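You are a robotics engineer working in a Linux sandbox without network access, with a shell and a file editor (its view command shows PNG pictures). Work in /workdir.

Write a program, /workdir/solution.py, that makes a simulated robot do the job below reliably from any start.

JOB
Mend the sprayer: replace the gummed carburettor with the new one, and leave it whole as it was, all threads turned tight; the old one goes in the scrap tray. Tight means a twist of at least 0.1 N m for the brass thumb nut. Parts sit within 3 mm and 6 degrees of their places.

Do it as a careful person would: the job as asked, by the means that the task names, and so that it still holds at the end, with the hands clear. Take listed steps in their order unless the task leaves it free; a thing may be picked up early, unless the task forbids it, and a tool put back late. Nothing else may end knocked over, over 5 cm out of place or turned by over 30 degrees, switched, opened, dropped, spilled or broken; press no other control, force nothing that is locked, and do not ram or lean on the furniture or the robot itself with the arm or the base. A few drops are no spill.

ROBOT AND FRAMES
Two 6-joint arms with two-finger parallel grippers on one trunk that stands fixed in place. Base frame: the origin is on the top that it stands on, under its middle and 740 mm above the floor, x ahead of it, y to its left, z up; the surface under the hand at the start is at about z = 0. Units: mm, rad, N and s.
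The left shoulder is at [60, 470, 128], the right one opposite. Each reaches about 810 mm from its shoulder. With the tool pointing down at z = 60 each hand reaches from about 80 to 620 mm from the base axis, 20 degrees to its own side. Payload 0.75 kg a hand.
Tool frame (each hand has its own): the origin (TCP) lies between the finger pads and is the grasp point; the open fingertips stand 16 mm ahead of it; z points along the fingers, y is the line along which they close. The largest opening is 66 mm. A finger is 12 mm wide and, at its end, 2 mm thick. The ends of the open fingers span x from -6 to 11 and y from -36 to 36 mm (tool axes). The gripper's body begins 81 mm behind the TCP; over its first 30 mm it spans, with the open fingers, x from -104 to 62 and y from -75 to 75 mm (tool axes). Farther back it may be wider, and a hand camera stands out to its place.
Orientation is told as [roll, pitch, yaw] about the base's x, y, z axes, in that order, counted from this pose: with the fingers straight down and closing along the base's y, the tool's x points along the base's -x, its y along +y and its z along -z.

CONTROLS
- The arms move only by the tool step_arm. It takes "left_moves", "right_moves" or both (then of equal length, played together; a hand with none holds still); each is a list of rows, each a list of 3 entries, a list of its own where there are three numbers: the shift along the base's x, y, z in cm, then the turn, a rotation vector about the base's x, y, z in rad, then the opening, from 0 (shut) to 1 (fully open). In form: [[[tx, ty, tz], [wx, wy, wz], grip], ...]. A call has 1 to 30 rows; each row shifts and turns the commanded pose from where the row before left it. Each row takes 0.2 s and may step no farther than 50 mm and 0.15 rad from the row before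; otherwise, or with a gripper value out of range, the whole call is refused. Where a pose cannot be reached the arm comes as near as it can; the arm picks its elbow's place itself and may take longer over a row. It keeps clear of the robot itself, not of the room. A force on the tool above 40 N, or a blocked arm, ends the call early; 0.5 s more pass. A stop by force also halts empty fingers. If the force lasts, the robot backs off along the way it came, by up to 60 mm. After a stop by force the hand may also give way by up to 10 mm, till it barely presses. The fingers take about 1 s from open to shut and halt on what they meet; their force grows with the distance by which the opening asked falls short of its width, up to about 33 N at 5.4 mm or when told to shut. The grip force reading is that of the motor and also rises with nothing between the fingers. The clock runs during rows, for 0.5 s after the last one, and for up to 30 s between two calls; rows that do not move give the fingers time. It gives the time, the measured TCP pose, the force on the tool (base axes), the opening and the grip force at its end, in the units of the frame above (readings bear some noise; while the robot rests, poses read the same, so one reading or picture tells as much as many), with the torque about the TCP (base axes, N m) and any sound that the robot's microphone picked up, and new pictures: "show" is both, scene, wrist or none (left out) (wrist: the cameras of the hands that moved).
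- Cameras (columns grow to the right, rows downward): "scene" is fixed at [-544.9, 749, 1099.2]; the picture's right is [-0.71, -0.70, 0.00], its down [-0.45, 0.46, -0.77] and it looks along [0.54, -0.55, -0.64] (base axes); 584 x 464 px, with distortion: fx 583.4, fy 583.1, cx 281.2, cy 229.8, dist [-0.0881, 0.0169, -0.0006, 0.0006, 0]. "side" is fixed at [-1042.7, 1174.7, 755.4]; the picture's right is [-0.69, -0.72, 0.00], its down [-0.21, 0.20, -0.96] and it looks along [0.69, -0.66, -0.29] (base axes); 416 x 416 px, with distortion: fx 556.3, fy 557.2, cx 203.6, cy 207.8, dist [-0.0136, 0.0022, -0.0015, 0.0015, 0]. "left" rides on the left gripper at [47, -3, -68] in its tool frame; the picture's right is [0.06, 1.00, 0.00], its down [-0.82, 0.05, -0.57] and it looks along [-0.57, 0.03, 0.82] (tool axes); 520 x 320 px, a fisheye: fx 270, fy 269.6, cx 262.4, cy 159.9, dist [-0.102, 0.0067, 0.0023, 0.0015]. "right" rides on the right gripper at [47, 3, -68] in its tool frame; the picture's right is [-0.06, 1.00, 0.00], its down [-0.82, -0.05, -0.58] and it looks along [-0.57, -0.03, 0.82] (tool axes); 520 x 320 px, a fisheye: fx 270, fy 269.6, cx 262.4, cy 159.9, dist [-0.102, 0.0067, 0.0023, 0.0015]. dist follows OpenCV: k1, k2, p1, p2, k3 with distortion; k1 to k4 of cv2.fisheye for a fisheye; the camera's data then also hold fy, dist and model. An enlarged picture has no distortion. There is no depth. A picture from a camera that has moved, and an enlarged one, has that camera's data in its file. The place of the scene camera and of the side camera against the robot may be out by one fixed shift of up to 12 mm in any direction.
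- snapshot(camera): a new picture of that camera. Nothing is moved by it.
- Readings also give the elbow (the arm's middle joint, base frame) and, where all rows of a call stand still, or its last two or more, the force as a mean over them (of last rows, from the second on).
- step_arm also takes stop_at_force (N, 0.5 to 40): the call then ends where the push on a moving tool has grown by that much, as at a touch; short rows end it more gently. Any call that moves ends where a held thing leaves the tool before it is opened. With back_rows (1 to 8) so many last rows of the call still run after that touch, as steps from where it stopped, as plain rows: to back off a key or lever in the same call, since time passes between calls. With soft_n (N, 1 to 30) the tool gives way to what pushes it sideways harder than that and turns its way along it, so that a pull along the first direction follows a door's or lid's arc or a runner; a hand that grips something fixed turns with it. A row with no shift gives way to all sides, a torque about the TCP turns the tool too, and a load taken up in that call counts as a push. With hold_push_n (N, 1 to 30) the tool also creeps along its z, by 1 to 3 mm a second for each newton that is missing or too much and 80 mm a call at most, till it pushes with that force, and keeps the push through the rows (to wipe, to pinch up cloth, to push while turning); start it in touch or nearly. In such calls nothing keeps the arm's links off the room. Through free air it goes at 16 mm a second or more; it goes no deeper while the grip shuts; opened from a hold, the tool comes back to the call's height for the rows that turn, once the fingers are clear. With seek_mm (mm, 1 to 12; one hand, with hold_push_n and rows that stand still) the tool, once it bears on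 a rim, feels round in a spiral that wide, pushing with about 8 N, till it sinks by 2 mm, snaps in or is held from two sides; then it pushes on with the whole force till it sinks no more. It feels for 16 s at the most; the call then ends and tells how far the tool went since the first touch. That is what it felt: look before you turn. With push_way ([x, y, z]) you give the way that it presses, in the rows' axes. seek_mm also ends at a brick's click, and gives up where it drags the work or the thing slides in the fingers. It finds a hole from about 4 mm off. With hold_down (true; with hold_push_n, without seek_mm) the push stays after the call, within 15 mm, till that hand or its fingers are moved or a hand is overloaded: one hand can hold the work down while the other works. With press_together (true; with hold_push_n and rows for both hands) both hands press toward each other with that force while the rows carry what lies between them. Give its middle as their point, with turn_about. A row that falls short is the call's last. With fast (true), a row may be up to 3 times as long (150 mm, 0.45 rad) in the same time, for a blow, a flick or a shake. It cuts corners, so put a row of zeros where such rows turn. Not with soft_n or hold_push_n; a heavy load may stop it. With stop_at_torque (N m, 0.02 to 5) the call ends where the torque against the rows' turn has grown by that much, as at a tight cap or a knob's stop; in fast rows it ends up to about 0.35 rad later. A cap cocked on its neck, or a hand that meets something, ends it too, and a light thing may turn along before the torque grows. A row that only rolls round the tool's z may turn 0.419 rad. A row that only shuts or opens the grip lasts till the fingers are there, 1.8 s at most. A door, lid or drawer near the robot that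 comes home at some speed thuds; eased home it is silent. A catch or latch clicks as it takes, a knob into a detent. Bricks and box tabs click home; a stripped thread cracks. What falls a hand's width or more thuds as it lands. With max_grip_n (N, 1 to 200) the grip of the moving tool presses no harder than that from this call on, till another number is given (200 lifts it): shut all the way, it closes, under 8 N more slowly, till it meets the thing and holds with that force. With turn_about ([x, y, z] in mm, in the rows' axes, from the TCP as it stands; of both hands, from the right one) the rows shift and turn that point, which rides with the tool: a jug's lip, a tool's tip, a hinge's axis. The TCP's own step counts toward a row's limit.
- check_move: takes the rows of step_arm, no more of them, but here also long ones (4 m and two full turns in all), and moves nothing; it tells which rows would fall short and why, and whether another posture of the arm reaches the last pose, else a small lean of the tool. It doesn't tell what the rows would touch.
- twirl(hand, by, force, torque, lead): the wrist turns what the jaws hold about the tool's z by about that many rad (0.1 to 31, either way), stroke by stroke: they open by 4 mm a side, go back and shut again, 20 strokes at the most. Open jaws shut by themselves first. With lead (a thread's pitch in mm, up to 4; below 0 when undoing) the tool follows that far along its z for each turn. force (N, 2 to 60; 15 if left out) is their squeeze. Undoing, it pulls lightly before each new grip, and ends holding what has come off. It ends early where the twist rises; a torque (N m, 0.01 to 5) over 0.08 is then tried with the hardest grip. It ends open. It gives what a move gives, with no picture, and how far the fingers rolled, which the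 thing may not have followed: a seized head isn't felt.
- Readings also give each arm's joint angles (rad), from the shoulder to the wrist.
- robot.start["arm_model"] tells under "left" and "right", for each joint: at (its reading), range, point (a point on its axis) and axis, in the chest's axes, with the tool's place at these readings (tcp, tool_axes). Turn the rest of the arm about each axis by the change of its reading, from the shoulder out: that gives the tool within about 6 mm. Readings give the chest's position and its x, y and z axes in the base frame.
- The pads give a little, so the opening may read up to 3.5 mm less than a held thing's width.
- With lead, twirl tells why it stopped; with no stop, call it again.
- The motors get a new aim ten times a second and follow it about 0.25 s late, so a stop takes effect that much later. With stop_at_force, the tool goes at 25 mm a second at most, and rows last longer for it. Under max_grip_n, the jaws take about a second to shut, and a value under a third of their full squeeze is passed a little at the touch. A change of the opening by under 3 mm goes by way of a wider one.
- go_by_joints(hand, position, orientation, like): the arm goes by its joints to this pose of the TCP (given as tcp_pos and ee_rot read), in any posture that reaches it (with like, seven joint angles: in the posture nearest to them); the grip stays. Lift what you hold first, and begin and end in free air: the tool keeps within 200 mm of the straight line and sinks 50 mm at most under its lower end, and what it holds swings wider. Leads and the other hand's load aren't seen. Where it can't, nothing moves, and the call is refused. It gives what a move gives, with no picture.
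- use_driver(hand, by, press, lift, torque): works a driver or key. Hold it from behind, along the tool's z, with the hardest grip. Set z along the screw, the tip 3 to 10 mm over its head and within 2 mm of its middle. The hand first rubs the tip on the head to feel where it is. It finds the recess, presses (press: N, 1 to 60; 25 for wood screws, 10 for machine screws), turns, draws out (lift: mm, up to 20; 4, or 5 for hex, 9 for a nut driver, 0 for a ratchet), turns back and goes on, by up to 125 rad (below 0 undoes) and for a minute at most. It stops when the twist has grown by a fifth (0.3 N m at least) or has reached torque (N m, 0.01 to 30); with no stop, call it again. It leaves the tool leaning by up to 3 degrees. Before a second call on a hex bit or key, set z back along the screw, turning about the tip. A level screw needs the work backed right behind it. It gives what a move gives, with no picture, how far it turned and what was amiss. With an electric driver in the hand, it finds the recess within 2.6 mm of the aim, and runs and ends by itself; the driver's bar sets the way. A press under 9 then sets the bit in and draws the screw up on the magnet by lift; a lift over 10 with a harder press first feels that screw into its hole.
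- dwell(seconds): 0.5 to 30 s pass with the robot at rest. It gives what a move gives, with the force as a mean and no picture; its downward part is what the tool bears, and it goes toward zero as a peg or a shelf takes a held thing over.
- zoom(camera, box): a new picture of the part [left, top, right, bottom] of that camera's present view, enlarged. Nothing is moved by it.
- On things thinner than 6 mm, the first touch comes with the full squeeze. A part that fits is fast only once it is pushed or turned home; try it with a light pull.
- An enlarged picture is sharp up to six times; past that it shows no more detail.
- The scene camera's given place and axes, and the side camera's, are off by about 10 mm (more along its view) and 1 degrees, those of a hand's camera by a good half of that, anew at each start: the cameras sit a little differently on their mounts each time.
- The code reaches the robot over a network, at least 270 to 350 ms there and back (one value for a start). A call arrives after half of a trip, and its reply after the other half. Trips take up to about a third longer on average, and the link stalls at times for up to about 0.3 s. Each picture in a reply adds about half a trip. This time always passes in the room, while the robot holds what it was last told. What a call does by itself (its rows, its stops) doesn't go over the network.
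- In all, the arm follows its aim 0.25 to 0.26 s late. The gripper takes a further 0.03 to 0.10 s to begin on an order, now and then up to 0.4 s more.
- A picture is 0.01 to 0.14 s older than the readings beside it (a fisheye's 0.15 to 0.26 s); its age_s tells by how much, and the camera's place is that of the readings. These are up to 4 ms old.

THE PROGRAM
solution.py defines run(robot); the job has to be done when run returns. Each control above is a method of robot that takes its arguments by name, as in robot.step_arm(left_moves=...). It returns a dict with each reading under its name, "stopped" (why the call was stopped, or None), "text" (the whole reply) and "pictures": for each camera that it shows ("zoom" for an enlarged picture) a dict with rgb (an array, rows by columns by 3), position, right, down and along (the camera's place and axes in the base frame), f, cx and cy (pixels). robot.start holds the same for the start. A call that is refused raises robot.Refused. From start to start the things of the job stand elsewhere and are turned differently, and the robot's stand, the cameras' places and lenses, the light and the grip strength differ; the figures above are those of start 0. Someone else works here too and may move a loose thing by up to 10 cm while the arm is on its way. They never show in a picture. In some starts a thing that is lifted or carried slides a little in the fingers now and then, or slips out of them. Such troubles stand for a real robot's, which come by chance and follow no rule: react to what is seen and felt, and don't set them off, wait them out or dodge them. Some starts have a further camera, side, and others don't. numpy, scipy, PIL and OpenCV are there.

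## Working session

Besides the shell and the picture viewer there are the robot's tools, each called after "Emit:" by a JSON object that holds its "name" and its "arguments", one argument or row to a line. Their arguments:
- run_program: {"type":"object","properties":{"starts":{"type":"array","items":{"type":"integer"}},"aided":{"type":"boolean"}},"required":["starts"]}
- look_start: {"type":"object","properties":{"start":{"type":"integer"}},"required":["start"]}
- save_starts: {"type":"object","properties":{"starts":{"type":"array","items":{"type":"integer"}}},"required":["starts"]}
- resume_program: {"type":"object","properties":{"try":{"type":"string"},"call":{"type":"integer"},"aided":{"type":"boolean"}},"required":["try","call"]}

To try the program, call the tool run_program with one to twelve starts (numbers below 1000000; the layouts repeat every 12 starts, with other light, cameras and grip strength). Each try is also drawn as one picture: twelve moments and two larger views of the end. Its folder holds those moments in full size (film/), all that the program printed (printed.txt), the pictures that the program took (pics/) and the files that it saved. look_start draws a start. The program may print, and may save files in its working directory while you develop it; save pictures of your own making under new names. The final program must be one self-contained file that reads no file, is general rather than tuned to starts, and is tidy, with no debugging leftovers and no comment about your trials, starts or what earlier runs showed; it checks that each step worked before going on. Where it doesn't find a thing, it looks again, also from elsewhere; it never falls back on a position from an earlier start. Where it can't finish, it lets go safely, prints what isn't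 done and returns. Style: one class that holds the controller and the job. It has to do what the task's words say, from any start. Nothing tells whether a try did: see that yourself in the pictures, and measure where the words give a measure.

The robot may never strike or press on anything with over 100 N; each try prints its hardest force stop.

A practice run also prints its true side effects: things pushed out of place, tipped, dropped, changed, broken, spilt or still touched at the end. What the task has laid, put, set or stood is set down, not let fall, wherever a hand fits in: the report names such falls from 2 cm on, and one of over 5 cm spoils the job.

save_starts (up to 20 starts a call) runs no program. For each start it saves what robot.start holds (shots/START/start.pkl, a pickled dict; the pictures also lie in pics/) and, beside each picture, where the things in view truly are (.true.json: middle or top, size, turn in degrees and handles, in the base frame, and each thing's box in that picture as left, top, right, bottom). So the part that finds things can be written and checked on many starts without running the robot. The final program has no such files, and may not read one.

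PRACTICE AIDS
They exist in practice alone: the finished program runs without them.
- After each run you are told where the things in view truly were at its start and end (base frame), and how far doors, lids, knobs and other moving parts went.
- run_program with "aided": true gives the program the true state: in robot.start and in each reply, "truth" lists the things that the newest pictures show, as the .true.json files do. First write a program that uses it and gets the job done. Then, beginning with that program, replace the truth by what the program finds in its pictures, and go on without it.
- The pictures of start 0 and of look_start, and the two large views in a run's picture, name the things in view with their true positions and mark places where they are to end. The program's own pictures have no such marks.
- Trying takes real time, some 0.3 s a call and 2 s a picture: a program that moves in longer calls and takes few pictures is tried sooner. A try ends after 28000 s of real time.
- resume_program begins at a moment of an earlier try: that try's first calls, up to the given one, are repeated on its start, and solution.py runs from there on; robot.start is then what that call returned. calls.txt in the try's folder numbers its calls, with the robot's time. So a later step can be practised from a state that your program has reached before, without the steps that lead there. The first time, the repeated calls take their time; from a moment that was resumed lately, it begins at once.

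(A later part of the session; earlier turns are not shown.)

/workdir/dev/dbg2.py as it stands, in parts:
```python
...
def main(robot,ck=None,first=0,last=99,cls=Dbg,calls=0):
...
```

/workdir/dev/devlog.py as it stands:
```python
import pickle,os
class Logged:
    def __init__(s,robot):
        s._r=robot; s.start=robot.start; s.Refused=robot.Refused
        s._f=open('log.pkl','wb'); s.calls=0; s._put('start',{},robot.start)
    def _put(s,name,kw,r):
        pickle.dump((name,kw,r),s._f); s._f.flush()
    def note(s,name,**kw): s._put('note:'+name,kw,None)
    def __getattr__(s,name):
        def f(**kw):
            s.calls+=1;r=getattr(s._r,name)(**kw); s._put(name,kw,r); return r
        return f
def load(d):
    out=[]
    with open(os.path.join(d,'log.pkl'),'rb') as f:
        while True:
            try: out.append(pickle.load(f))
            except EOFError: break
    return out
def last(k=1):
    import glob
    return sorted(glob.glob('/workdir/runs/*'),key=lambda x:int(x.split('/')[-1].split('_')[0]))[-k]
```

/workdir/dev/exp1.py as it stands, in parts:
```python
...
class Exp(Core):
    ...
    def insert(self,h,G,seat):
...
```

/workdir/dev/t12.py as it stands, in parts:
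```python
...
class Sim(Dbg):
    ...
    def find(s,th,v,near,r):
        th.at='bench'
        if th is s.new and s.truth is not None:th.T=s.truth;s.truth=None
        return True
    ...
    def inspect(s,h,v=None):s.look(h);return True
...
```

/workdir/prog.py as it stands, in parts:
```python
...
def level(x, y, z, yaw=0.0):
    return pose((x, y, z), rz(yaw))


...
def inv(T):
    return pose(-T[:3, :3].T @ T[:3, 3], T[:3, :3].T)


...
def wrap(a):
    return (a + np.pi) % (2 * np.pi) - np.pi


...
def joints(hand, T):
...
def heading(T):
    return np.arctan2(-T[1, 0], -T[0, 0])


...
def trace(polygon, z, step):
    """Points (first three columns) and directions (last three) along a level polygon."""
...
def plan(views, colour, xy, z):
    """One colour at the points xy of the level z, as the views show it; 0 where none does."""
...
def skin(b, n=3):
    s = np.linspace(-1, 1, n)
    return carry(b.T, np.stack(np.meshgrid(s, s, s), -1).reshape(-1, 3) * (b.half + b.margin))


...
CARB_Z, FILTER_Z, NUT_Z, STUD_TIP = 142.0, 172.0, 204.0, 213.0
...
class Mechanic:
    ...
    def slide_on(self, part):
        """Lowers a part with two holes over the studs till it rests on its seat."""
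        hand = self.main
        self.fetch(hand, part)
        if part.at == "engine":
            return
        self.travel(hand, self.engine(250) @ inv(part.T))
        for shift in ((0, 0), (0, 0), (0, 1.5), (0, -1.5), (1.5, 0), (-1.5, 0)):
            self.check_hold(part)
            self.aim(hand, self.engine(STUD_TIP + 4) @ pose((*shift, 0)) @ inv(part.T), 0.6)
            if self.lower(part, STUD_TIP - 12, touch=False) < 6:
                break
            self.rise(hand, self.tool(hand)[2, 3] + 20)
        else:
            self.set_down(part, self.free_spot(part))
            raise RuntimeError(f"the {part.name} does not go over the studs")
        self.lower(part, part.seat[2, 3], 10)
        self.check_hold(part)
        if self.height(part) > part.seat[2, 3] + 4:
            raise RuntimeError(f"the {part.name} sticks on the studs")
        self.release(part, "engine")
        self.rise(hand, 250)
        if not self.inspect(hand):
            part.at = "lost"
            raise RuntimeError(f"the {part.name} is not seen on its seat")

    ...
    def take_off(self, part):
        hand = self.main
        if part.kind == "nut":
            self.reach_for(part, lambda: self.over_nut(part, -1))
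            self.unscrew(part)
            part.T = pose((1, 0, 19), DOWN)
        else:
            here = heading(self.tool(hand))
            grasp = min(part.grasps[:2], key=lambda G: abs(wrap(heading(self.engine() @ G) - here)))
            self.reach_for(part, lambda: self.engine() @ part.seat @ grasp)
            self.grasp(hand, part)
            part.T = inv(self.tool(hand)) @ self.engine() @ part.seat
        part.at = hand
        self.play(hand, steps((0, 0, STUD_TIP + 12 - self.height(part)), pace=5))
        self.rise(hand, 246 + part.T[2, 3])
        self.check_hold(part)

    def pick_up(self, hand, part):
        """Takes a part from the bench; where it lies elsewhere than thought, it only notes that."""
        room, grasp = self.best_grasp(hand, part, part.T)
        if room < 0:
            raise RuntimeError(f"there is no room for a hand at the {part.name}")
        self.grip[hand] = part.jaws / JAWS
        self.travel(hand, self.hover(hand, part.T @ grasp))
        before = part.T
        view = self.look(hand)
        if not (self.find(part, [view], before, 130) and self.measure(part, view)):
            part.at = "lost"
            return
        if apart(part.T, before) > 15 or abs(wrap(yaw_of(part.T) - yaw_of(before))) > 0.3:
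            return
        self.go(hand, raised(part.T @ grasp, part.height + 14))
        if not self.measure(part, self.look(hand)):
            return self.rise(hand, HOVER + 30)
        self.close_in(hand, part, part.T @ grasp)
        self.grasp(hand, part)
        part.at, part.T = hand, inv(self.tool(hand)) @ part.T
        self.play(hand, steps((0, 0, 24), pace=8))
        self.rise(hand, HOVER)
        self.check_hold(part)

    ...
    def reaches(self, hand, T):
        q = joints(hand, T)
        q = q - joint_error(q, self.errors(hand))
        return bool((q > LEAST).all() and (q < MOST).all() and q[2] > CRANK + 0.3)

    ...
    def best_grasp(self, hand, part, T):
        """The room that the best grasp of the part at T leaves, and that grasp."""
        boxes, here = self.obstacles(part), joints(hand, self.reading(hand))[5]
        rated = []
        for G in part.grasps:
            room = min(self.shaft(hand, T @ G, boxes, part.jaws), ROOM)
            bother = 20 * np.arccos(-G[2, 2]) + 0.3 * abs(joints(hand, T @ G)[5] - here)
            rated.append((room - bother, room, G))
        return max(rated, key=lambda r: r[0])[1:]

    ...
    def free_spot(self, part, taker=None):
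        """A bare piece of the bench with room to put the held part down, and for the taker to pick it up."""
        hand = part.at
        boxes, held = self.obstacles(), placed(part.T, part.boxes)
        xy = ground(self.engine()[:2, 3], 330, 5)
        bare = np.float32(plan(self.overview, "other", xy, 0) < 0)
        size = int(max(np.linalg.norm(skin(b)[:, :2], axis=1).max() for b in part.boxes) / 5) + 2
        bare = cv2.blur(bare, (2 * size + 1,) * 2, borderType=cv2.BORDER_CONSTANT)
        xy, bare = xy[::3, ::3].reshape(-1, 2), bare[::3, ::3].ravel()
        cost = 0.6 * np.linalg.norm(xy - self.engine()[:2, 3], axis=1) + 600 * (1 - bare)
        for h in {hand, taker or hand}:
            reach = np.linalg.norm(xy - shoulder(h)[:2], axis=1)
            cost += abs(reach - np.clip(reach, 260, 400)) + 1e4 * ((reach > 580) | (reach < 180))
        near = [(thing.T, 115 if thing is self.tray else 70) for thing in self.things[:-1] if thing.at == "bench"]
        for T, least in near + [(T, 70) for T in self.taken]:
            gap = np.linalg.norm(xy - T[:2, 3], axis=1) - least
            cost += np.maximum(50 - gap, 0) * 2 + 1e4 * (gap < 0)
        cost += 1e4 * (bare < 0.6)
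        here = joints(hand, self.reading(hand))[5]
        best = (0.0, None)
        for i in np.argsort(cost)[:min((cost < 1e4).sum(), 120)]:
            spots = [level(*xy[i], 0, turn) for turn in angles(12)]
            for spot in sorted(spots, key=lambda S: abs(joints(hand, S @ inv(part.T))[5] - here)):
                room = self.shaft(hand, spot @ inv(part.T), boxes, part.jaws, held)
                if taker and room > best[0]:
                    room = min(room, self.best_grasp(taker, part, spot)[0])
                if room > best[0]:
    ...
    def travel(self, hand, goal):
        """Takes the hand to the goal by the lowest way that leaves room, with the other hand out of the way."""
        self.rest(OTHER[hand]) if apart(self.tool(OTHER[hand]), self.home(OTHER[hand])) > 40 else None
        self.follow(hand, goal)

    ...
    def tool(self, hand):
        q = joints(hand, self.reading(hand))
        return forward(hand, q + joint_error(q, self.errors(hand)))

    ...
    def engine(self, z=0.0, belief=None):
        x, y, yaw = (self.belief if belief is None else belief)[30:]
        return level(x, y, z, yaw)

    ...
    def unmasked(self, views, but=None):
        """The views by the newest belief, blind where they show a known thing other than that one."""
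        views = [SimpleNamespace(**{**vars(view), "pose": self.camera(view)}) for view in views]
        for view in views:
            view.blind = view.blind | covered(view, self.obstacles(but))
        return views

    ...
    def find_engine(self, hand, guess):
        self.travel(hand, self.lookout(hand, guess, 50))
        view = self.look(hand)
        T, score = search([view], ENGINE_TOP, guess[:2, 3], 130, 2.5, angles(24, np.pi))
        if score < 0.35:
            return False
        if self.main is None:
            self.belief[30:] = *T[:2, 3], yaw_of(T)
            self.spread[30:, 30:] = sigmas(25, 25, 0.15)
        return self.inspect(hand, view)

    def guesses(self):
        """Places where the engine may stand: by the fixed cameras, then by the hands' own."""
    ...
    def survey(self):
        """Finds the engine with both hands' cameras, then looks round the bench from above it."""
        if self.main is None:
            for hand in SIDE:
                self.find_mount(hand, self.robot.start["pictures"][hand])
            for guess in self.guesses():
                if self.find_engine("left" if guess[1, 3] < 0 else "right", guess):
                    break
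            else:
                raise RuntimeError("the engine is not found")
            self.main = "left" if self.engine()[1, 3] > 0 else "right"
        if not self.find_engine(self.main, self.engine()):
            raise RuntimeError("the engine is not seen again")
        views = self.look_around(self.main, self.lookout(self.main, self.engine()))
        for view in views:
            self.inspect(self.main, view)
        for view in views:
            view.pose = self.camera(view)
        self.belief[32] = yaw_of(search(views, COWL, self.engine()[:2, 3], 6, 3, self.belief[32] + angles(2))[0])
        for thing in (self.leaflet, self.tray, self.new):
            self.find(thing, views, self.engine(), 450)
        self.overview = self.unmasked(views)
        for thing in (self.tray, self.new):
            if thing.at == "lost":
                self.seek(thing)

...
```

View /tmp/m.png

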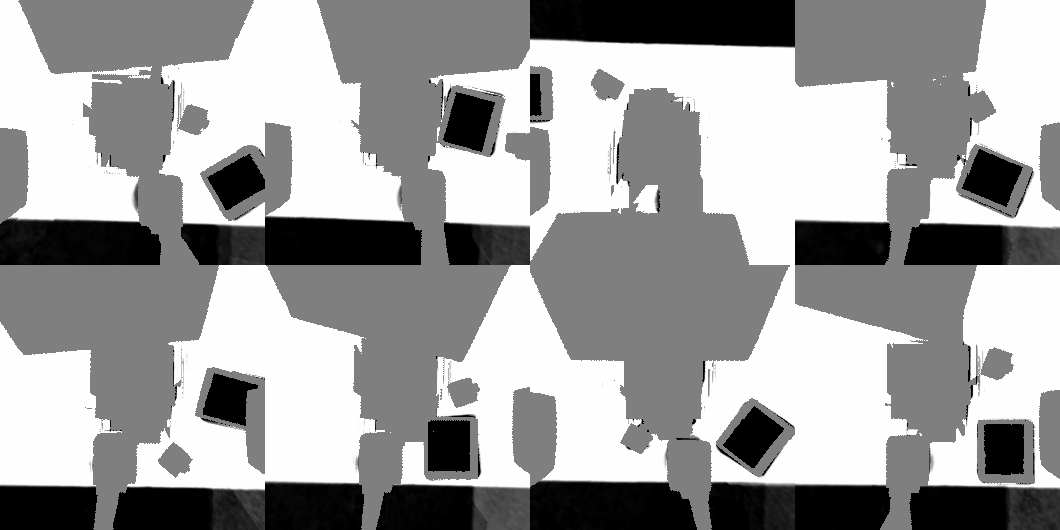

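```bash
cd /workdir && python3 - <<'E'
s=open('prog.py').read()
def rep(a,b,n=1):
    global s
    assert s.count(a)>=1,a
    s=s.replace(a,b)
rep('''            here = heading(self.tool(hand))
            grasp = min(part.grasps[:2], key=lambda G: abs(wrap(heading(self.engine() @ G) - here)))
''','''            grasp = min(part.grasps[:2], key=lambda G: abs(joints(hand, self.engine(NUT_Z) @ G)[5]))
''')
rep('''        self.travel(hand, self.engine(250) @ inv(part.T))
''','''        if part.kind == "filter" and not self.reaches(hand, self.engine(250) @ inv(part.T)):
            part.T = part.T @ level(0, 0, 0, np.pi)
        self.travel(hand, self.engine(250) @ inv(part.T))
''')
rep('''            rated.append((room - bother, room, G))
''','''            bother += 6 * (part.kind != "nut" and not self.reaches(self.main, self.engine(250) @ G))
            rated.append((room - bother, room, G))
''')
a=s.index('        bare = np.float32(plan(self.overview');b=s.index('        for h in {hand, taker or hand}:')
s=s[:a]+'''        other = plan(self.overview, "other", xy, 0)
        size = 2 * int(max(np.linalg.norm(skin(b)[:, :2], axis=1).max() for b in part.boxes) / 5) + 5
        bare, foreign, around = (cv2.blur(np.float32(cells), (n, n), borderType=cv2.BORDER_CONSTANT)[::3, ::3].ravel()
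                                 for cells, n in ((other < 0, size), (other > 0.5, size), (other > 0.5, size + 16)))
        xy = xy[::3, ::3].reshape(-1, 2)
        cost = 0.6 * np.linalg.norm(xy - self.engine()[:2, 3], axis=1) + 400 * (1 - bare) + 1500 * around
        cost += 1e4 * ((bare < 0.5) | (foreign > 0.06))
'''+s[b:]
rep('''        cost += 1e4 * (bare < 0.6)
''','')
rep('''        if room < 0:
            raise''','''        if room < 0:
            part.at = "lost"
            raise''')
rep('''        return self.inspect(hand, view)

    def guesses''','''        if not self.inspect(hand, view):
            return False
        self.overview.append(view)
        return True

    def guesses''')
rep('''        for thing in (self.leaflet, self.tray, self.new):
            self.find(thing, views, self.engine(), 450)
        self.overview = self.unmasked(views)
''','''        views += self.overview[:2]
        for thing in (self.leaflet, self.tray, self.new):
            self.find(thing, views, self.engine(), 450)
        self.overview = self.unmasked(views)
''')
open('prog.py','w').write(s)
E
(python3 dev/t12.py 13 16 17 > /tmp/o1 2>&1 &  python3 dev/t12.py 19 22 12 > /tmp/o2 2>&1; wait); cat /tmp/o1 /tmp/o2 | tr -s ' ' | cut -c1-900
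cat > solution.py <<'E'
import sys
sys.path.insert(0,'/workdir/dev')
import dbg2
def run(robot):dbg2.main(robot)
E
```

```text
start 13 spot thumb l [115.9 211.9 150. ] room 31 None 0.9s; spot thumb l [ 10.9 151.9 180. ] room 30 None 0.4s; spot air fi l [235.9 256.9 -60. ] room 33 None 0.0s; spot gummed l [ 55.9 -88.1 -120. ] room 12 18 1.3s; pick gummed r room 18 lean 0.0; pick new ca r room 18 lean 0.0; spot new ca r [ 55.9 -103.1 -120. ] room 16 18 1.3s; pick new ca l room 18 lean 0.2;The sprayer is mended.
 t=734 calls 227 cpu 7
start 16 spot thumb r [ 307.7 -223.2 -150. ] room 34 None 0.1s; spot thumb r [ 202.7 -283.2 -150. ] room 35 None 0.1s; spot air fi r [ 412.7 -283.2 -150. ] room 55 None 0.0s; pick new ca r room 6 lean 0.2;The sprayer is mended.
 t=626 calls 194 cpu 3
start 17 spot thumb r [ 306.6 -264.4 90. ] room 35 None 0.4s; spot thumb r [ -23.4 -249.4 -90. ] room 30 None 0.4s; spot air fi r [ 411.6 -309.4 -150. ] room 37 None 0.0s; pick new ca r room 18 lean 0.0;The sprayer is mended.
 t=634 calls 195 cpu 3
start 19 spot thumb r [ 245.7 -277.5 180. ] room 29 None 0.1s; spot thumb r [ 350.7 -337.5 -60. ] room 39 None 0.2s; spot air fi r [ 110.7 -292.5 -90. ] room 29 None 1.8s; pick new ca r room 18 lean 0.0;The sprayer is mended.
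 t=641 calls 196 cpu 5
start 22 spot thumb l [158.1 228.9 60. ] room 35 None 0.4s; spot thumb l [ 8.1 228.9 60. ] room 48 None 0.0s; spot air fi l [218.1 348.9 30. ] room 30 None 0.7s; spot gummed l [158.1 -86.1 120. ] room 13 18 1.3s; pick gummed r room 18 lean 0.2; pick new ca l room 18 lean 0.4; pick new ca l room 17 lean 0.2;The sprayer is mended.
 t=697 calls 212 cpu 5
start 12 spot thumb l [ 69.3 186.1 150. ] room 32 None 0.4s; spot thumb l [189.3 231.1 60. ] room 31 None 0.1s; spot air fi l [264.3 321.1 -60. ] room 35 None 0.0s; spot gummed l [ 99.3 -83.9 120. ] room 23 18 1.3s; pick gummed r room 18 lean 0.0; pick new ca r room 18 lean 0.4; spot new ca r [144.3 -83.9 30. ] room 21 18 0.7s; pick new ca l room 18 lean 0.0;The sprayer is mended.
 t=732 calls 226 cpu 5
```

Emit:
{"name": "run_program", "arguments": {
  "starts": [19]
}}

```text
start 19: the program ran to its end; ended at 755 s after 339 calls; force stops 0; side effects: none; picture: runs/019_start19/film.png
truly, at the start (base frame, mm): new carburettor middle [160.0, -203.0, 15.0], turned 27.0 degrees; cream filter housing middle [145.0, -40.0, 178.0], turned -90.0 degrees; yellow filter foam middle [145.0, -40.0, 186.0], turned -90.0 degrees; black filter cover middle [145.0, -40.0, 194.0], turned -90.0 degrees; brass thumb nut middle [145.0, -18.0, 211.0], turned -90.0 degrees; brass thumb nut middle [145.0, -62.0, 211.0], turned -90.0 degrees; gummed carburettor middle [140.0, -40.0, 157.0], turned -90.0 degrees; scrap tray top [28.0, -171.0, 4.0], turned 6.0 degrees
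truly, at the end (base frame, mm): new carburettor middle [140.0, -40.0, 157.0], turned -92.0 degrees; cream filter housing middle [145.0, -41.0, 178.0], turned -88.0 degrees; yellow filter foam middle [144.0, -41.0, 186.0], turned -89.0 degrees; black filter cover middle [145.0, -41.0, 194.0], turned -88.0 degrees; brass thumb nut middle [145.0, -18.0, 211.0], turned -34.0 degrees; brass thumb nut middle [145.0, -62.0, 211.0], turned 143.0 degrees; gummed carburettor middle [32.0, -169.0, 19.0], turned 157.0 degrees; scrap tray top [28.0, -171.0, 4.0], turned 6.0 degrees
The sprayer is mended.
```

```bash
cd /workdir && cat > tr.sh <<'E'
#!/bin/bash
# tr.sh [k-th last run] : path of trace
ls -dt /workdir/runs/*/ | sed -n ${1:-1}p
E
chmod +x tr.sh; d=$(./tr.sh); wc -l $d/trace.txt; head -70 $d/trace.txt | tr -s ' ' | cut -c1-170
```

```text
377 /workdir/runs/019_start19//trace.txt
== find the sprayer calls 0 t=0 real 0
 fit 0 find_mount 0.96 doubt 0.4 [ 0.7 0.6 -0.6] [-0.5 0.4 -0.1]
 fit 1 find_mount 0.96 doubt 0.5 [ 0.8 -0.3 -0.6] [ 0.2 0.3 -0.7]
 search 1 brass 0.74 [164. -30. 0. -90.] 1.8s
 search 1 brass 0.63 [ 98. -84. 0. 180.] 1.6s
 1 t=7 r follow n=6 [ 302.7 -469. 323.6] [ 0.1 0.3 -0.1] F [8.1 0. 6.3] Mz -0.08 o 65.9 g 0.0 
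 2 t=11 l follow n=17 [149.9 42.5 312.8] [ 0. 0.3 -77.9] F [ -2. 15.2 -11.3] Mz 0.01 o 65.8 g 0.0 
 search 1 brass 0.74 [139. -50. 0. 90.] 0.6s
 fit 2 inspect 0.88 doubt 0.8 [-1.1 -1.1 0.7] [-0.4 1.3 -0.1]
 4 t=18 l follow n=17 [296.5 470.2 326.4] [ 0.2 -0. -0.6] F [-5.5 0.6 -5.9] Mz 0.01 o 65.8 g 0.1 
 5 t=22 r follow n=16 [128.3 -93. 313.4] [ 0.3 0.1 79.4] F [ -1.5 -10. -7.9] Mz -0.03 o 65.9 g 0.1 
 search 1 brass 0.74 [150.5 -36. 0. 90. ] 0.6s
 fit 3 inspect 0.93 doubt 2.5 [ 9.5 -12.2 -0.1] [-2.3 -0.4 -1.5]
 7 t=28 r follow n=20 [134. -39.9 316.3] [ -0.3 -1.7 -68.3] F [ -4. -15.1 -11.5] Mz -0.01 o 65.9 g 0.1 
 9 t=30 r look_around n=3 [134.7 -39.5 315.9] [-1.7 -0.7 -9.5] F [-2.1 -8.9 -7.8] Mz 0.06 o 65.9 g 0.0 
 11 t=32 r look_around n=3 [134.3 -38.4 314.5] [-1.3 1.1 49.8] F [1.2 8.8 6.2] Mz -0.07 o 65.9 g 0.0 
 13 t=34 r look_around n=3 [134.4 -37.9 311.3] [ 0.7 1.8 109.8] F [ 1.5 12.9 7.4] Mz -0.03 o 65.9 g 0.0 
 15 t=36 r look_around n=3 [134.4 -38.4 311.6] [ 1.9 0.3 169.2] F [ 0. -2.2 -4. ] Mz -0.06 o 65.9 g 0.1 
 17 t=38 r look_around n=3 [134.6 -40.3 316.6] [ 1.2 -1.4 -131.2] F [ -2.2 -11.9 -7.8] Mz -0.05 o 65.9 g 0.0 
 fit 4 inspect 0.91 doubt 2.5 [2.3 1.2 1.3] [-0.2 -0.6 -0. ]
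 fit 5 inspect 0.95 doubt 0.5 [ 0.3 0.1 -0.5] [-0. -0.1 -0.2]
 fit 6 inspect 0.92 doubt 0.1 [-0.1 0. -0.1] [-0.1 0.1 0.1]
 fit 7 inspect 0.88 doubt 0.2 [ 0. 0.1 -0.3] [-0. 0.1 -0. ]
 fit 8 inspect 0.92 doubt 1.0 [ 0.3 0. -0.6] [ 0.1 -0.1 0.1]
 fit 9 inspect 0.90 doubt 0.4 [ 0. -0.1 -0.1] [ 0.1 -0. -0.3]
 search 6 red -0.38 [139.9 -41.7 0. -90. ] 0.0s
 search 8 other 0.62 [ 387.9 -6.7 0. -105. ] 8.7s
 search 8 red 0.85 [ 19.9 -170.7 0. 7.5] 0.9s
 search 8 other 0.51 [ 154.9 -196.2 0. 20. ] 3.2s
== take off the first nut calls 18 t=38 real 55
 20 t=63 r follow n=41 [141.6 -15.4 257.6] [ -1.1 -0.5 -79.8] F [0.2 5.6 3.4] Mz -0.01 o 40.0 g 0.1 
 fit 10 inspect 0.83 doubt 0.6 [ 0. 0.1 -0.3] [ 0.1 -0.3 0.1]
 22 t=65 r close_in.go n=1 [141. -16. 243.6] [ -0.3 -0.8 -80.7] F [ 2.9 18.1 5.9] Mz 0.02 o 40.0 g 0.0 
 23 t=67 r aim n=5 [140.1 -18.2 237.9] [ 0.1 0.2 -80.7] F [ 3.4 17.3 6.3] Mz 0.02 o 40.0 g 0.0 
 24 t=68 r aim n=5 [140. -18.4 242. ] [ 0.3 0.5 -80.3] F [ 2.5 13.1 7.3] Mz -0.06 o 40.0 g 0.1 
 25 t=70 r aim n=5 [140. -18.8 241.4] [ 0.1 0.4 -80.3] F [1.7 8.1 4.8] Mz -0.03 o 40.0 g 0.0 
 26 t=72 r aim n=5 [139.6 -17.6 242.6] [ 0.1 0.3 -80.3] F [0.4 4. 5.3] Mz 0.03 o 40.0 g 0.0 
 27 t=74 r aim n=5 [140. -17.3 234.9] [ 0. -0.1 -80.3] F [2.8 8.9 4.7] Mz 0.0 o 40.0 g 0.0 
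 28 t=76 r aim n=6 [139.6 -17.2 238.8] [ 0.1 0.1 -80.3] F [1. 5.9 5. ] Mz 0.0 o 40.0 g 0.1 
 29 t=78 r close_in n=5 [140.1 -16.1 221. ] [ -0. -0.2 -80.3] F [ 2.5 14.1 8. ] Mz 0.02 o 40.0 g 0.2 
 30 t=79 r grasp n=1 [140.2 -15.7 221.1] [ 0.2 -0.1 -80.7] F [1.8 9.5 4. ] Mz -0.05 o 18.5 g 32.8 
 31 t=83 r unscrew n=14 [140.5 -16. 221.9] [ -0.4 0.1 -120.4] F [ -0.8 -9.9 -11.3] Mz 0.03 o 18.5 g 32.9 
 32 t=87 r unscrew n=15 [140.8 -17.9 223. ] [ -0. -0.1 -77.9] F [-0.4 -7.4 -3.7] Mz 0.02 o 27.6 g 0.0 
 33 t=88 r grasp n=1 [140.7 -18.1 223.1] [ -0. -0.2 -78.3] F [ 0.5 -0.6 -0.4] Mz 0.04 o 18.8 g 32.9 
 34 t=92 r unscrew n=14 [139.4 -17.6 223.7] [ -0.5 -0.1 -117.9] F [ -2.1 -10.5 -0.6] Mz 0.01 o 18.8 g 33.0 
 35 t=96 r unscrew n=15 [139.3 -18.3 224. ] [ -0. -0. -77.8] F [-1.7 -8.2 -3.6] Mz -0.04 o 27.9 g 0.0 
 36 t=97 r grasp n=1 [140.7 -18.5 224.1] [ -0.1 -0. -78.1] F [-1. -6.3 -0.1] Mz 0.03 o 18.7 g 33.1 
 37 t=101 r unscrew n=14 [139.4 -18.2 224.8] [ -0.2 -0.1 -118.3] F [ -1.8 -11.8 -0.6] Mz -0.01 o 18.7 g 32.8 
 38 t=105 r unscrew n=15 [140. -17.1 225.4] [ -0. 0.2 -77.6] F [ 0.3 -1.8 0.6] Mz 0.0 o 27.7 g 0.0 
 39 t=106 r grasp n=1 [140.4 -17. 225.3] [ -0. 0.2 -78. ] F [ 0.1 -2.9 -0.2] Mz 0.0 o 18.6 g 33.2 
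 40 t=110 r unscrew n=14 [139.9 -17.1 225.6] [ -0.3 0.7 -117.5] F [-1. -4.6 0.5] Mz 0.01 o 18.4 g 33.2 
 41 t=114 r unscrew n=15 [140.5 -18.4 225.3] [ 0.1 0.1 -78.2] F [ -2.2 -13.4 -5.8] Mz 0.01 o 28.3 g 0.1 
 42 t=116 r aim n=6 [140.5 -16.2 231.7] [ 0.1 0.5 -80.6] F [-0.1 3.4 5.2] Mz -0.02 o 28.3 g 0.1 
 43 t=118 r aim n=5 [140.2 -17.1 227.9] [ -0.2 -0.4 -80.6] F [1.3 4.9 4.3] Mz 0.0 o 28.3 g 0.0 
 44 t=119 r grasp n=1 [140.4 -16.9 227.4] [ -0.2 -0.3 -80.7] F [2.3 6. 6.2] Mz -0.02 o 18.5 g 32.8 
 45 t=123 r unscrew n=14 [140. -16.9 228. ] [ -0.3 0.2 -119.9] F [ -0.9 -10. -0.4] Mz 0.0 o 18.4 g 33.4 
 46 t=127 r unscrew n=15 [139.5 -17.8 224.8] [ -0.2 -0.4 -78.1] F [-0.8 -3.8 -1.7] Mz -0.01 o 27.9 g 0.1 
 47 t=128 r grasp n=1 [140.6 -17.9 224.9] [ -0.2 -0.3 -78.6] F [-0.6 -9.4 -0.5] Mz 0.03 o 18.6 g 33.2 
 48 t=132 r unscrew n=14 [139.5 -17.7 225.6] [ -0.2 -0.3 -117.7] F [-0.9 -8.7 0.1] Mz 0.0 o 17.9 g 33.2 
 49 t=133 r comes_off n=3 [139.6 -17.4 225.7] [ 0.2 -1.5 -117.8] F [ -2. -16.3 -11.2] Mz 0.01 o 17.9 g 32.5 
 50 t=134 r comes_off n=1 [139.6 -17.3 225.8] [ 0.4 -2.2 -117.7] F [ -3. -16.8 -17.9] Mz -0.04 o 17.9 g 32.8 
 51 t=136 r comes_off n=4 [139.4 -17.7 225.7] [ -0.1 -0.4 -117.7] F [ 2.4 14.1 10.7] Mz -0.04 o 17.9 g 33.7 
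 52 t=140 r unscrew n=15 [139.9 -19. 223.4] [ -0.2 -0.6 -78.5] F [ -1.7 -11.5 -5.5] Mz 0.01 o 28.5 g 0.2 
 53 t=141 r grasp n=1 [140.9 -18.7 223.6] [ -0.2 -0.5 -78.9] F [-1.8 -7.7 -0.7] Mz 0.01 o 18.3 g 32.7 
 54 t=144 r unscrew n=14 [139.3 -18. 224.2] [ -0.2 -0.4 -118.3] F [-0.8 -8.3 0.3] Mz 0.04 o 18.3 g 33.1 
 55 t=146 r comes_off n=3 [139.1 -18.3 233.8] [ -0.2 -0.4 -117.9] F [ -2. -13.7 -6.7] Mz -0.03 o 18.3 g 32.7 
 56 t=147 r comes_off n=1 [139.3 -18.7 237.9] [ -0.2 -0.4 -117.9] F [ -2.5 -13.5 -7.7] Mz -0.04 o 18.3 g 33.0 
 57 t=148 r take_off n=2 [139.3 -18.7 243.8] [ -0.2 -0.4 -117.9] F [ -2.7 -12.7 -7.1] Mz 0.03 o 18.3 g 33.1 
 58 t=149 r take_off.rise n=1 [139.6 -18. 265.2] [ -0.1 -0.4 -117.6] F [ -2.3 -14.2 -7.5] Mz 0.01 o 18.3 g 32.7 
 fit 11 check_hold 0.92 doubt 0.6 [ 1.5 -0.1 1.1] [-0. 0.1 0. ]
```

```bash
cd /workdir
d=$(./tr.sh); awk '/== fit the new/,/== tighten the second/' $d/trace.txt | tr -s ' ' | cut -c1-150 | sed 's/the force on the tool changed by.*/TOUCH/' | sed 's/ g [0-9.]* / /'
```

```text
== fit the new carburettor calls 172 t=383 real 360
174 t=395 r follow n=42 [ 152.6 -199.7 136.9] [ -2. 0.2 -69.6] F [ 0.3 2.7 -3.2] Mz 0.06 o 66.0 
 search 1 other 0.65 [ 152.4 -196.2 0. 30. ] 0.6s
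 fit 22 measure 0.84 doubt 0.3 [ 0.6 -0.9 -0.3] [-0.1 0. -3.2]
176 t=398 r pick_up.go n=4 [ 155.9 -196.7 82.8] [ 0.7 1. -64. ] F [1.3 0.3 3.9] Mz -0.08 o 66.0 
 fit 23 measure 0.90 doubt 0.1 [0.1 0. 0.1] [-0.1 -0. -0.2]
178 t=400 r close_in.go n=1 [ 155.4 -198.2 70.6] [ 0. 0.3 -63.2] F [ 0.5 -0.2 4.8] Mz -0.05 o 66.0 
179 t=402 r aim n=5 [ 154.4 -198.4 60.7] [ -0. -0.1 -62.9] F [0. 0.9 5.8] Mz -0.06 o 66.0 
180 t=405 r close_in n=10 [ 154.8 -199. 31.7] [ 0. -0.2 -63.2] F [-0.1 1.2 5.1] Mz -0.09 o 66.0 
181 t=406 r grasp n=1 [ 155.2 -199.1 31.3] [ 0.1 -0.4 -63.3] F [0.8 4.3 9.4] Mz 0.05 o 55.9 
182 t=408 r pick_up n=3 [ 153. -204.5 45.2] [ -0.7 -1. -63.4] F [ 0.6 0.5 -8.2] Mz 0.08 o 55.9 
183 t=409 r pick_up.rise n=3 [ 152.7 -202.3 100.5] [ -0.8 -0.8 -62.8] F [ 1. 1.1 -7.3] Mz 0.08 o 55.9 
 fit 24 check_hold 0.90 doubt 0.2 [0.2 0.2 0.2] [-0.2 -0. 0.3]
 held [ 3.7 -0.1 31.1] [ -0.2 0. -90.2]
186 t=419 r follow n=38 [138.5 -32.7 284.8] [ 2.1 0.5 179.3] F [ -2.4 -14.9 -10.4] Mz 0.03 o 55.9 
 fit 25 check_hold 0.77 doubt 0.3 [0. 0.1 0.3] [ 0.1 -0. 0.6]
 held [ 3.7 -0.1 30.8] [ -0.3 -0. -90.8]
188 t=422 r aim n=7 [136. -35.1 245.5] [ 0.4 -0.1 179.6] F [ 2. 15.1 8.1] Mz 0.03 o 55.9 
189 t=424 r aim n=6 [136.7 -38.8 243.4] [ 0.8 -0.2 178.8] F [ 2.3 16.5 5.4] Mz -0.05 o 55.9 
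190 t=426 r aim n=6 [136.5 -37.8 246.6] [ 0.2 -0.7 178.8] F [ 1.7 16. 5.2] Mz -0.05 o 55.9 
191 t=429 r lower n=12 [137.2 -38.9 232.9] [ 0.2 -0.7 178.7] F [ 2.8 15.9 5. ] Mz -0.01 o 55.9 
192 t=433 r lower n=14 [137.1 -38.9 182. ] [ -0.5 -0.6 178.4] F [ 2.5 17.1 2.1] Mz 0.03 o 55.9 
193 t=436 r lower n=18 [137.4 -38.7 174.8] [ -1.4 -0.2 178.1] F [0.2 4.8 0. ] Mz 0.0 o 55.9 row 12 (right hand): the force on the tool changed 
 fit 26 check_hold 0.68 doubt 0.1 [ 0.1 -0.1 -0.1] [-0.1 -0.2 0. ]
 held [ 3.7 -0.1 30.9] [ -0.2 -0.2 -90.8]
195 t=438 r release n=1 [137.2 -39.7 174.8] [ -1.1 -0.2 178.1] F [1.3 4.6 1.2] Mz -0.02 o 66.2 
196 t=440 r slide_on.rise n=4 [136.2 -41.7 252.6] [ -1.2 -0.2 178.5] F [ -1.8 -11.7 -5.2] Mz -0.01 o 66.2 
 fit 27 inspect 0.78 doubt 1.5 [0.4 0.1 0.1] [-0.2 -0.3 -0.3]
== refit the air filter calls 197 t=440 real 395
198 t=446 r follow n=18 [ 112.3 -293.4 126.7] [-0.5 0.4 89.6] F [ 0.1 -0.6 3.7] Mz -0.03 o 66.2 
 search 1 other 0.72 [ 112.2 -292.9 0. 90. ] 0.3s
 fit 28 measure 0.94 doubt 0.3 [1.3 0.3 0.2] [ 0. -0.2 -0. ]
200 t=448 r pick_up.go n=4 [ 112.5 -290. 66. ] [-0.3 0. 90. ] F [0.5 0.2 4.5] Mz 0.03 o 66.2 
 fit 29 measure 0.86 doubt 0.2 [ 0.3 0.2 -0.3] [-0. -0. -0.1]
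202 t=450 r close_in.go n=1 [ 112.4 -290.6 59. ] [-0.2 -0.1 90.1] F [0.8 0.4 5.8] Mz 0.03 o 66.2 
203 t=452 r aim n=5 [ 112.9 -292.7 49.9] [ 0.4 -0. 89.7] F [-1.4 0.9 4.8] Mz 0.03 o 66.2 
204 t=454 r aim n=5 [ 112.1 -291.8 50.8] [-0.1 0. 89.8] F [ 0.7 -0.7 5. ] Mz -0.06 o 66.2 
205 t=457 r close_in n=11 [ 112.6 -291.5 19.9] [-0.3 -0. 89.7] F [-1. 0.6 5.5] Mz -0.1 o 66.2 
206 t=458 r grasp n=1 [ 113. -291.5 19.6] [-0.3 -0.1 89.7] F [ 0.3 1. 10. ] Mz -0.05 o 55.1 
207 t=460 r pick_up n=3 [ 111.6 -295.6 38.5] [-0.2 0.9 89.6] F [ 1.1 0.6 -7.5] Mz 0.08 o 55.1 
208 t=461 r pick_up.rise n=3 [ 111.4 -295.5 98.1] [ 0.3 0.6 90.5] F [-0.3 0.4 -6.5] Mz 0.07 o 55.1 
 fit 30 check_hold 0.83 doubt 0.5 [-0.1 0.3 -0.3] [-0.3 0.3 -0.3]
 held [ 2.8 0.2 19.9] [ 0.6 0.2 -179.9]
210 t=467 r follow n=19 [141.6 -29.3 269.2] [-0.6 0.3 89.9] F [1.3 6.5 4.9] Mz 0.06 o 55.1 
 fit 31 check_hold 0.82 doubt 0.1 [ 0.1 -0. 0. ] [ 0. -0.3 -0.4]
 held [ 2.9 0.2 19.9] [ 0.6 -0.1 -179.6]
212 t=469 r aim n=6 [140.8 -34.1 229. ] [-0.5 0.8 89.9] F [ 2.8 16.8 4.3] Mz -0.02 o 55.1 
213 t=471 r aim n=6 [139.8 -35.1 238.2] [-0.3 0. 89.9] F [ 2. 16.1 4.4] Mz -0.02 o 55.1 
214 t=473 r aim n=5 [140.2 -34.8 237.5] [-0.6 -0. 90.4] F [ 2. 15. 4.6] Mz 0.02 o 55.1 
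215 t=476 r lower n=13 [140.2 -35.2 220.5] [-0.6 -0.1 90.4] F [ 2.4 14. 4.7] Mz -0.03 o 55.1 
216 t=478 r lower n=6 [140.2 -35. 201. ] [-0.7 -0.3 90.2] F [ 1.8 15.5 3.4] Mz 0.0 o 55.1 
217 t=483 r lower n=18 [140. -35.7 192.7] [-0.9 -2.2 90.1] F [-1.3 -1.6 -4.1] Mz 0.05 o 55.1 row 17 (right hand): the force on the tool changed
 fit 32 check_hold 0.79 doubt 0.6 [0.6 0. 0.2] [ 0.2 -2.1 -0.3]
 held [ 3.5 0.2 19.7] [ 0.4 -2.2 -179.3]
219 t=485 r release n=1 [139.6 -39. 193.4] [-0.9 -1.1 89.9] F [ -1.2 -10.3 -3.9] Mz 0.01 o 66.3 
220 t=486 r slide_on.rise n=3 [140.3 -37. 251.8] [-0.9 -1.3 90.3] F [ -0.7 -12.4 -5.6] Mz -0.07 o 66.3 
 fit 33 inspect 0.83 doubt 1.3 [ 0.1 -0.6 -0.3] [-0. 0.1 -0.1]
== tighten the first nut calls 221 t=486 real 447
222 t=492 r follow n=17 [ 246. -276.8 126.7] [ 0.1 -0.7 89.7] F [-0.6 0.5 3.6] Mz 0.02 o 40.0 
 search 1 brass 0.82 [ 246.2 -279.6 0. 0. ] 0.0s
 fit 34 measure 0.89 doubt 0.2 [-0.2 0.3 -0.1] [-0. 0. 3.1]
224 t=494 r follow n=1 [ 246.2 -278.9 118.7] [ 0.1 0.1 89.6] F [0.6 0.3 5.1] Mz -0.01 o 40.0 
 search 1 brass 0.81 [ 246. -279.3 0. 0. ] 0.0s
 fit 35 measure 0.96 doubt 0.7 [ 0.5 0.2 -0.1] [-0. 0. -6.]
226 t=496 r pick_up.go n=4 [ 246.8 -278.3 49. ] [-0.1 -0.3 90.1] F [1.2 0.7 3. ] Mz 0.02 o 40.0 
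 fit 36 measure 0.75 doubt 0.1 [ 0.5 -0.2 0. ] [-0. -0. 1.3]
228 t=498 r close_in.go n=1 [ 246.5 -278.7 43.3] [-0. 0. 90.1] F [0.1 1.2 5.1] Mz -0.04 o 40.0 
229 t=500 r aim n=5 [ 246.7 -278.7 32.7] [-0.1 0.1 90. ] F [0.7 0.9 4.7] Mz -0.1 o 40.0 
230 t=502 r close_in n=5 [ 247.6 -278.4 20.1] [-0.1 0.1 89.8] F [0. 0.6 5.1] Mz -0.1 o 40.0 
231 t=503 r grasp n=1 [ 247.4 -278.6 19.3] [-0.2 0.1 90. ] F [-2.1 -3.4 2.8] Mz -0.01 o 18.3 
232 t=504 r pick_up n=3 [ 244.4 -281.7 36.2] [ 0.9 1.2 90.2] F [ 0.7 0.2 -7.8] Mz 0.07 o 18.3 
233 t=506 r pick_up.rise n=3 [ 244.5 -280.3 100.2] [ 1. 0.9 90.6] F [ 0.3 0.8 -6.3] Mz 0.05 o 18.3 
 fit 37 check_hold 0.79 doubt 0.6 [ 0.4 0.2 -0.9] [-1.1 -0.1 0. ]
 held [ 0.5 0.1 20.2] [ 1. 0.1 90. ]
235 t=513 r follow n=27 [143.6 -11.3 272. ] [ -0.6 -2.4 -119.8] F [0.8 7.1 6.2] Mz 0.0 o 18.3 
 fit 38 check_hold 0.75 doubt 0.1 [-0. 0.1 -0.3] [-0.6 0. 0. ]
 held [ 0.4 0.1 20.4] [ 1.6 0.2 90. ]
 fit 39 inspect 0.77 doubt 0.5 [ 0.2 -0.3 0.2] [ 0. -0.1 0.1]
238 t=516 r aim n=7 [140.1 -15.5 231.4] [ 0.4 -0.8 -119.2] F [ 3.5 15.7 7.7] Mz 0.02 o 18.3 
239 t=518 r aim n=6 [139.3 -15.7 233.5] [ 0. -0.2 -119.6] F [ 2.8 17.8 5. ] Mz 0.01 o 18.3 
240 t=520 r aim n=6 [140.3 -16.4 235.4] [ -0.1 -0.2 -119.7] F [ 3.2 17.9 5.4] Mz -0.02 o 18.3 
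241 t=524 r lower n=15 [140.2 -17.2 228.6] [ -0.5 0.9 -119.7] F [ 0.1 0.3 -1.4] Mz 0.0 o 18.3 row 13 (right hand): the force on the tool change
242 t=527 r start_thread n=14 [140.6 -17.1 227.8] [ 0.9 1.1 -80.3] F [-0.4 -4.8 -8.2] Mz 0.03 o 18.4 
243 t=529 r comes_off n=3 [140.7 -17. 228. ] [ 0.4 -0.2 -80.6] F [ -2. -11.3 -21.1] Mz 0.02 o 18.4 
244 t=530 r comes_off n=1 [140.7 -16.9 228.2] [ 0.2 -0.8 -80.6] F [ -1.9 -15.1 -25.8] Mz -0.01 o 18.4 
245 t=531 r comes_off n=4 [140.7 -17.1 228.1] [ 0.6 0.5 -80.6] F [ 2.6 15.2 9.4] Mz 0.0 o 18.4 
246 t=535 r run_down n=15 [139.1 -19. 229.1] [ -0.3 0.8 -118.1] F [ -2.5 -10.9 -5.8] Mz 0.01 o 28.6 
247 t=537 r grasp n=1 [139.4 -19. 229.1] [ -0.3 0.8 -117.5] F [0.2 4.9 3.5] Mz -0.03 o 18.8 
248 t=542 r run_down n=14 [141.2 -18.7 228.2] [ 0.8 0.4 -78.5] F [ 0. -5.4 0.4] Mz 0.06 o 18.8 
249 t=546 r run_down n=15 [138.9 -19.2 226. ] [ -0.3 0.5 -117.8] F [-0.1 -1. -1.4] Mz -0.03 o 27.7 
250 t=547 r grasp n=1 [139.1 -19.2 226.1] [ -0.2 0.6 -117.7] F [-0.8 -4.4 0.7] Mz 0.0 o 18.8 
251 t=552 r run_down n=14 [141.3 -18.9 225.4] [ 0.7 0.3 -78.3] F [ -0.8 -12.6 -4.7] Mz 0.01 o 18.8 
252 t=556 r run_down n=15 [139.2 -19.1 227.8] [ -0.3 0.7 -118.6] F [-0.7 -3. -0.5] Mz 0.01 o 27.6 
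253 t=558 r aim n=5 [140. -16.8 227.5] [ -0.2 0.4 -119.2] F [0. 5.9 5.3] Mz 0.02 o 27.6 
254 t=560 r grasp n=1 [140.3 -16.9 227.3] [ -0.2 0.3 -119.2] F [ -1.4 -12.3 -1.1] Mz 0.01 o 18.9 
255 t=564 r run_down n=14 [140.9 -16.9 226.1] [ 0.5 0.1 -79.7] F [-1.8 -8.5 0.4] Mz 0.01 o 18.9 
256 t=568 r run_down n=15 [141.7 -17. 225.4] [ -0.1 0.3 -118.7] F [ -1.7 -12.1 -6.6] Mz 0.0 o 27.6 
257 t=570 r grasp n=1 [140.5 -16.8 225.4] [ -0. 0.3 -118. ] F [-1. -7.8 -0.6] Mz 0.03 o 18.9 
258 t=573 r run_down n=14 [141. -16.7 224.6] [ 0.6 -0.2 -78.3] F [-0.9 -8.5 -1.9] Mz -0.01 o 18.9 
259 t=578 r run_down n=15 [140. -17.8 224.6] [ 0.1 -0. -118.3] F [-0.1 -3.4 -1.2] Mz -0.02 o 27.6 
260 t=579 r grasp n=1 [140.2 -17.5 224.7] [ 0.1 0. -118.1] F [-0.5 -4. -0.2] Mz 0.04 o 18.9 
261 t=583 r run_down n=14 [140.9 -17.1 224. ] [ 0.7 -0.3 -78.5] F [ -1.7 -11. -3.8] Mz 0.04 o 18.5 
262 t=587 r run_down n=15 [139.9 -17. 227.6] [ -0.1 0.1 -118.6] F [ -1.8 -12.3 -6.6] Mz 0.04 o 27.7 
263 t=589 r grasp n=1 [140.6 -16.4 226.8] [ -0.1 0.4 -118.2] F [0.4 0.4 0.5] Mz 0.01 o 18.9 
264 t=593 r run_down n=14 [139.3 -16.4 225.7] [ 0.4 -1. -0.5] F [ 0.4 -1.2 -0.8] Mz -0.08 o 18.4 row 12 (right hand): the torque grew by the am
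265 t=597 r tighten n=13 [142.1 -17.2 227. ] [ 2.4 -0.2 -134. ] F [0. 4.6 3.6] Mz -0.02 o 27.5 
266 t=598 r grasp n=1 [140. -16.3 227.3] [ 2.1 -0.2 -133.9] F [-0.9 1.8 2. ] Mz -0.01 o 18.8 
267 t=599 r tighten n=1 [139.9 -16.4 227.3] [ 2.1 -0.2 -135.8] F [-1.3 -0.8 1.2] Mz 0.04 o 18.7 
268 t=600 r tighten n=1 [139.6 -16.6 227.3] [ 2.2 -0.3 -137.8] F [ -1.1 -11.5 -1.2] Mz 0.08 o 18.5 
269 t=601 r tighten n=1 [139.8 -16.4 227.2] [ 2.1 -0.1 -140.3] F [ 1.5 12. 11.7] Mz 0.04 o 18.4 
270 t=602 r tighten n=1 [139.7 -16.5 227.3] [ 2.1 -0.2 -141.8] F [-1.2 -8.8 -0.4] Mz 0.19 o 18.4 
271 t=604 r tighten n=1 [139.7 -17.2 227.3] [ 2.3 -0.3 -142.7] F [ -1.8 -11.4 -5.3] Mz 0.05 o 36.6 
272 t=605 r screw_on.rise n=2 [140.2 -15.8 261.5] [ 2.3 -0.3 -142.7] F [ -3. -14.8 -8.1] Mz 0.03 o 36.6 
 fit 40 inspect 0.67 doubt 2.7 [ 0.3 0.6 -0.1] [-0.2 0. 0.4]
 fit 41 sits 0.80 doubt 1.4 [-0.8 -0.1 0. ] [-0. -0.1 -0. ]
== tighten the second nut calls 274 t=605 real 560
```

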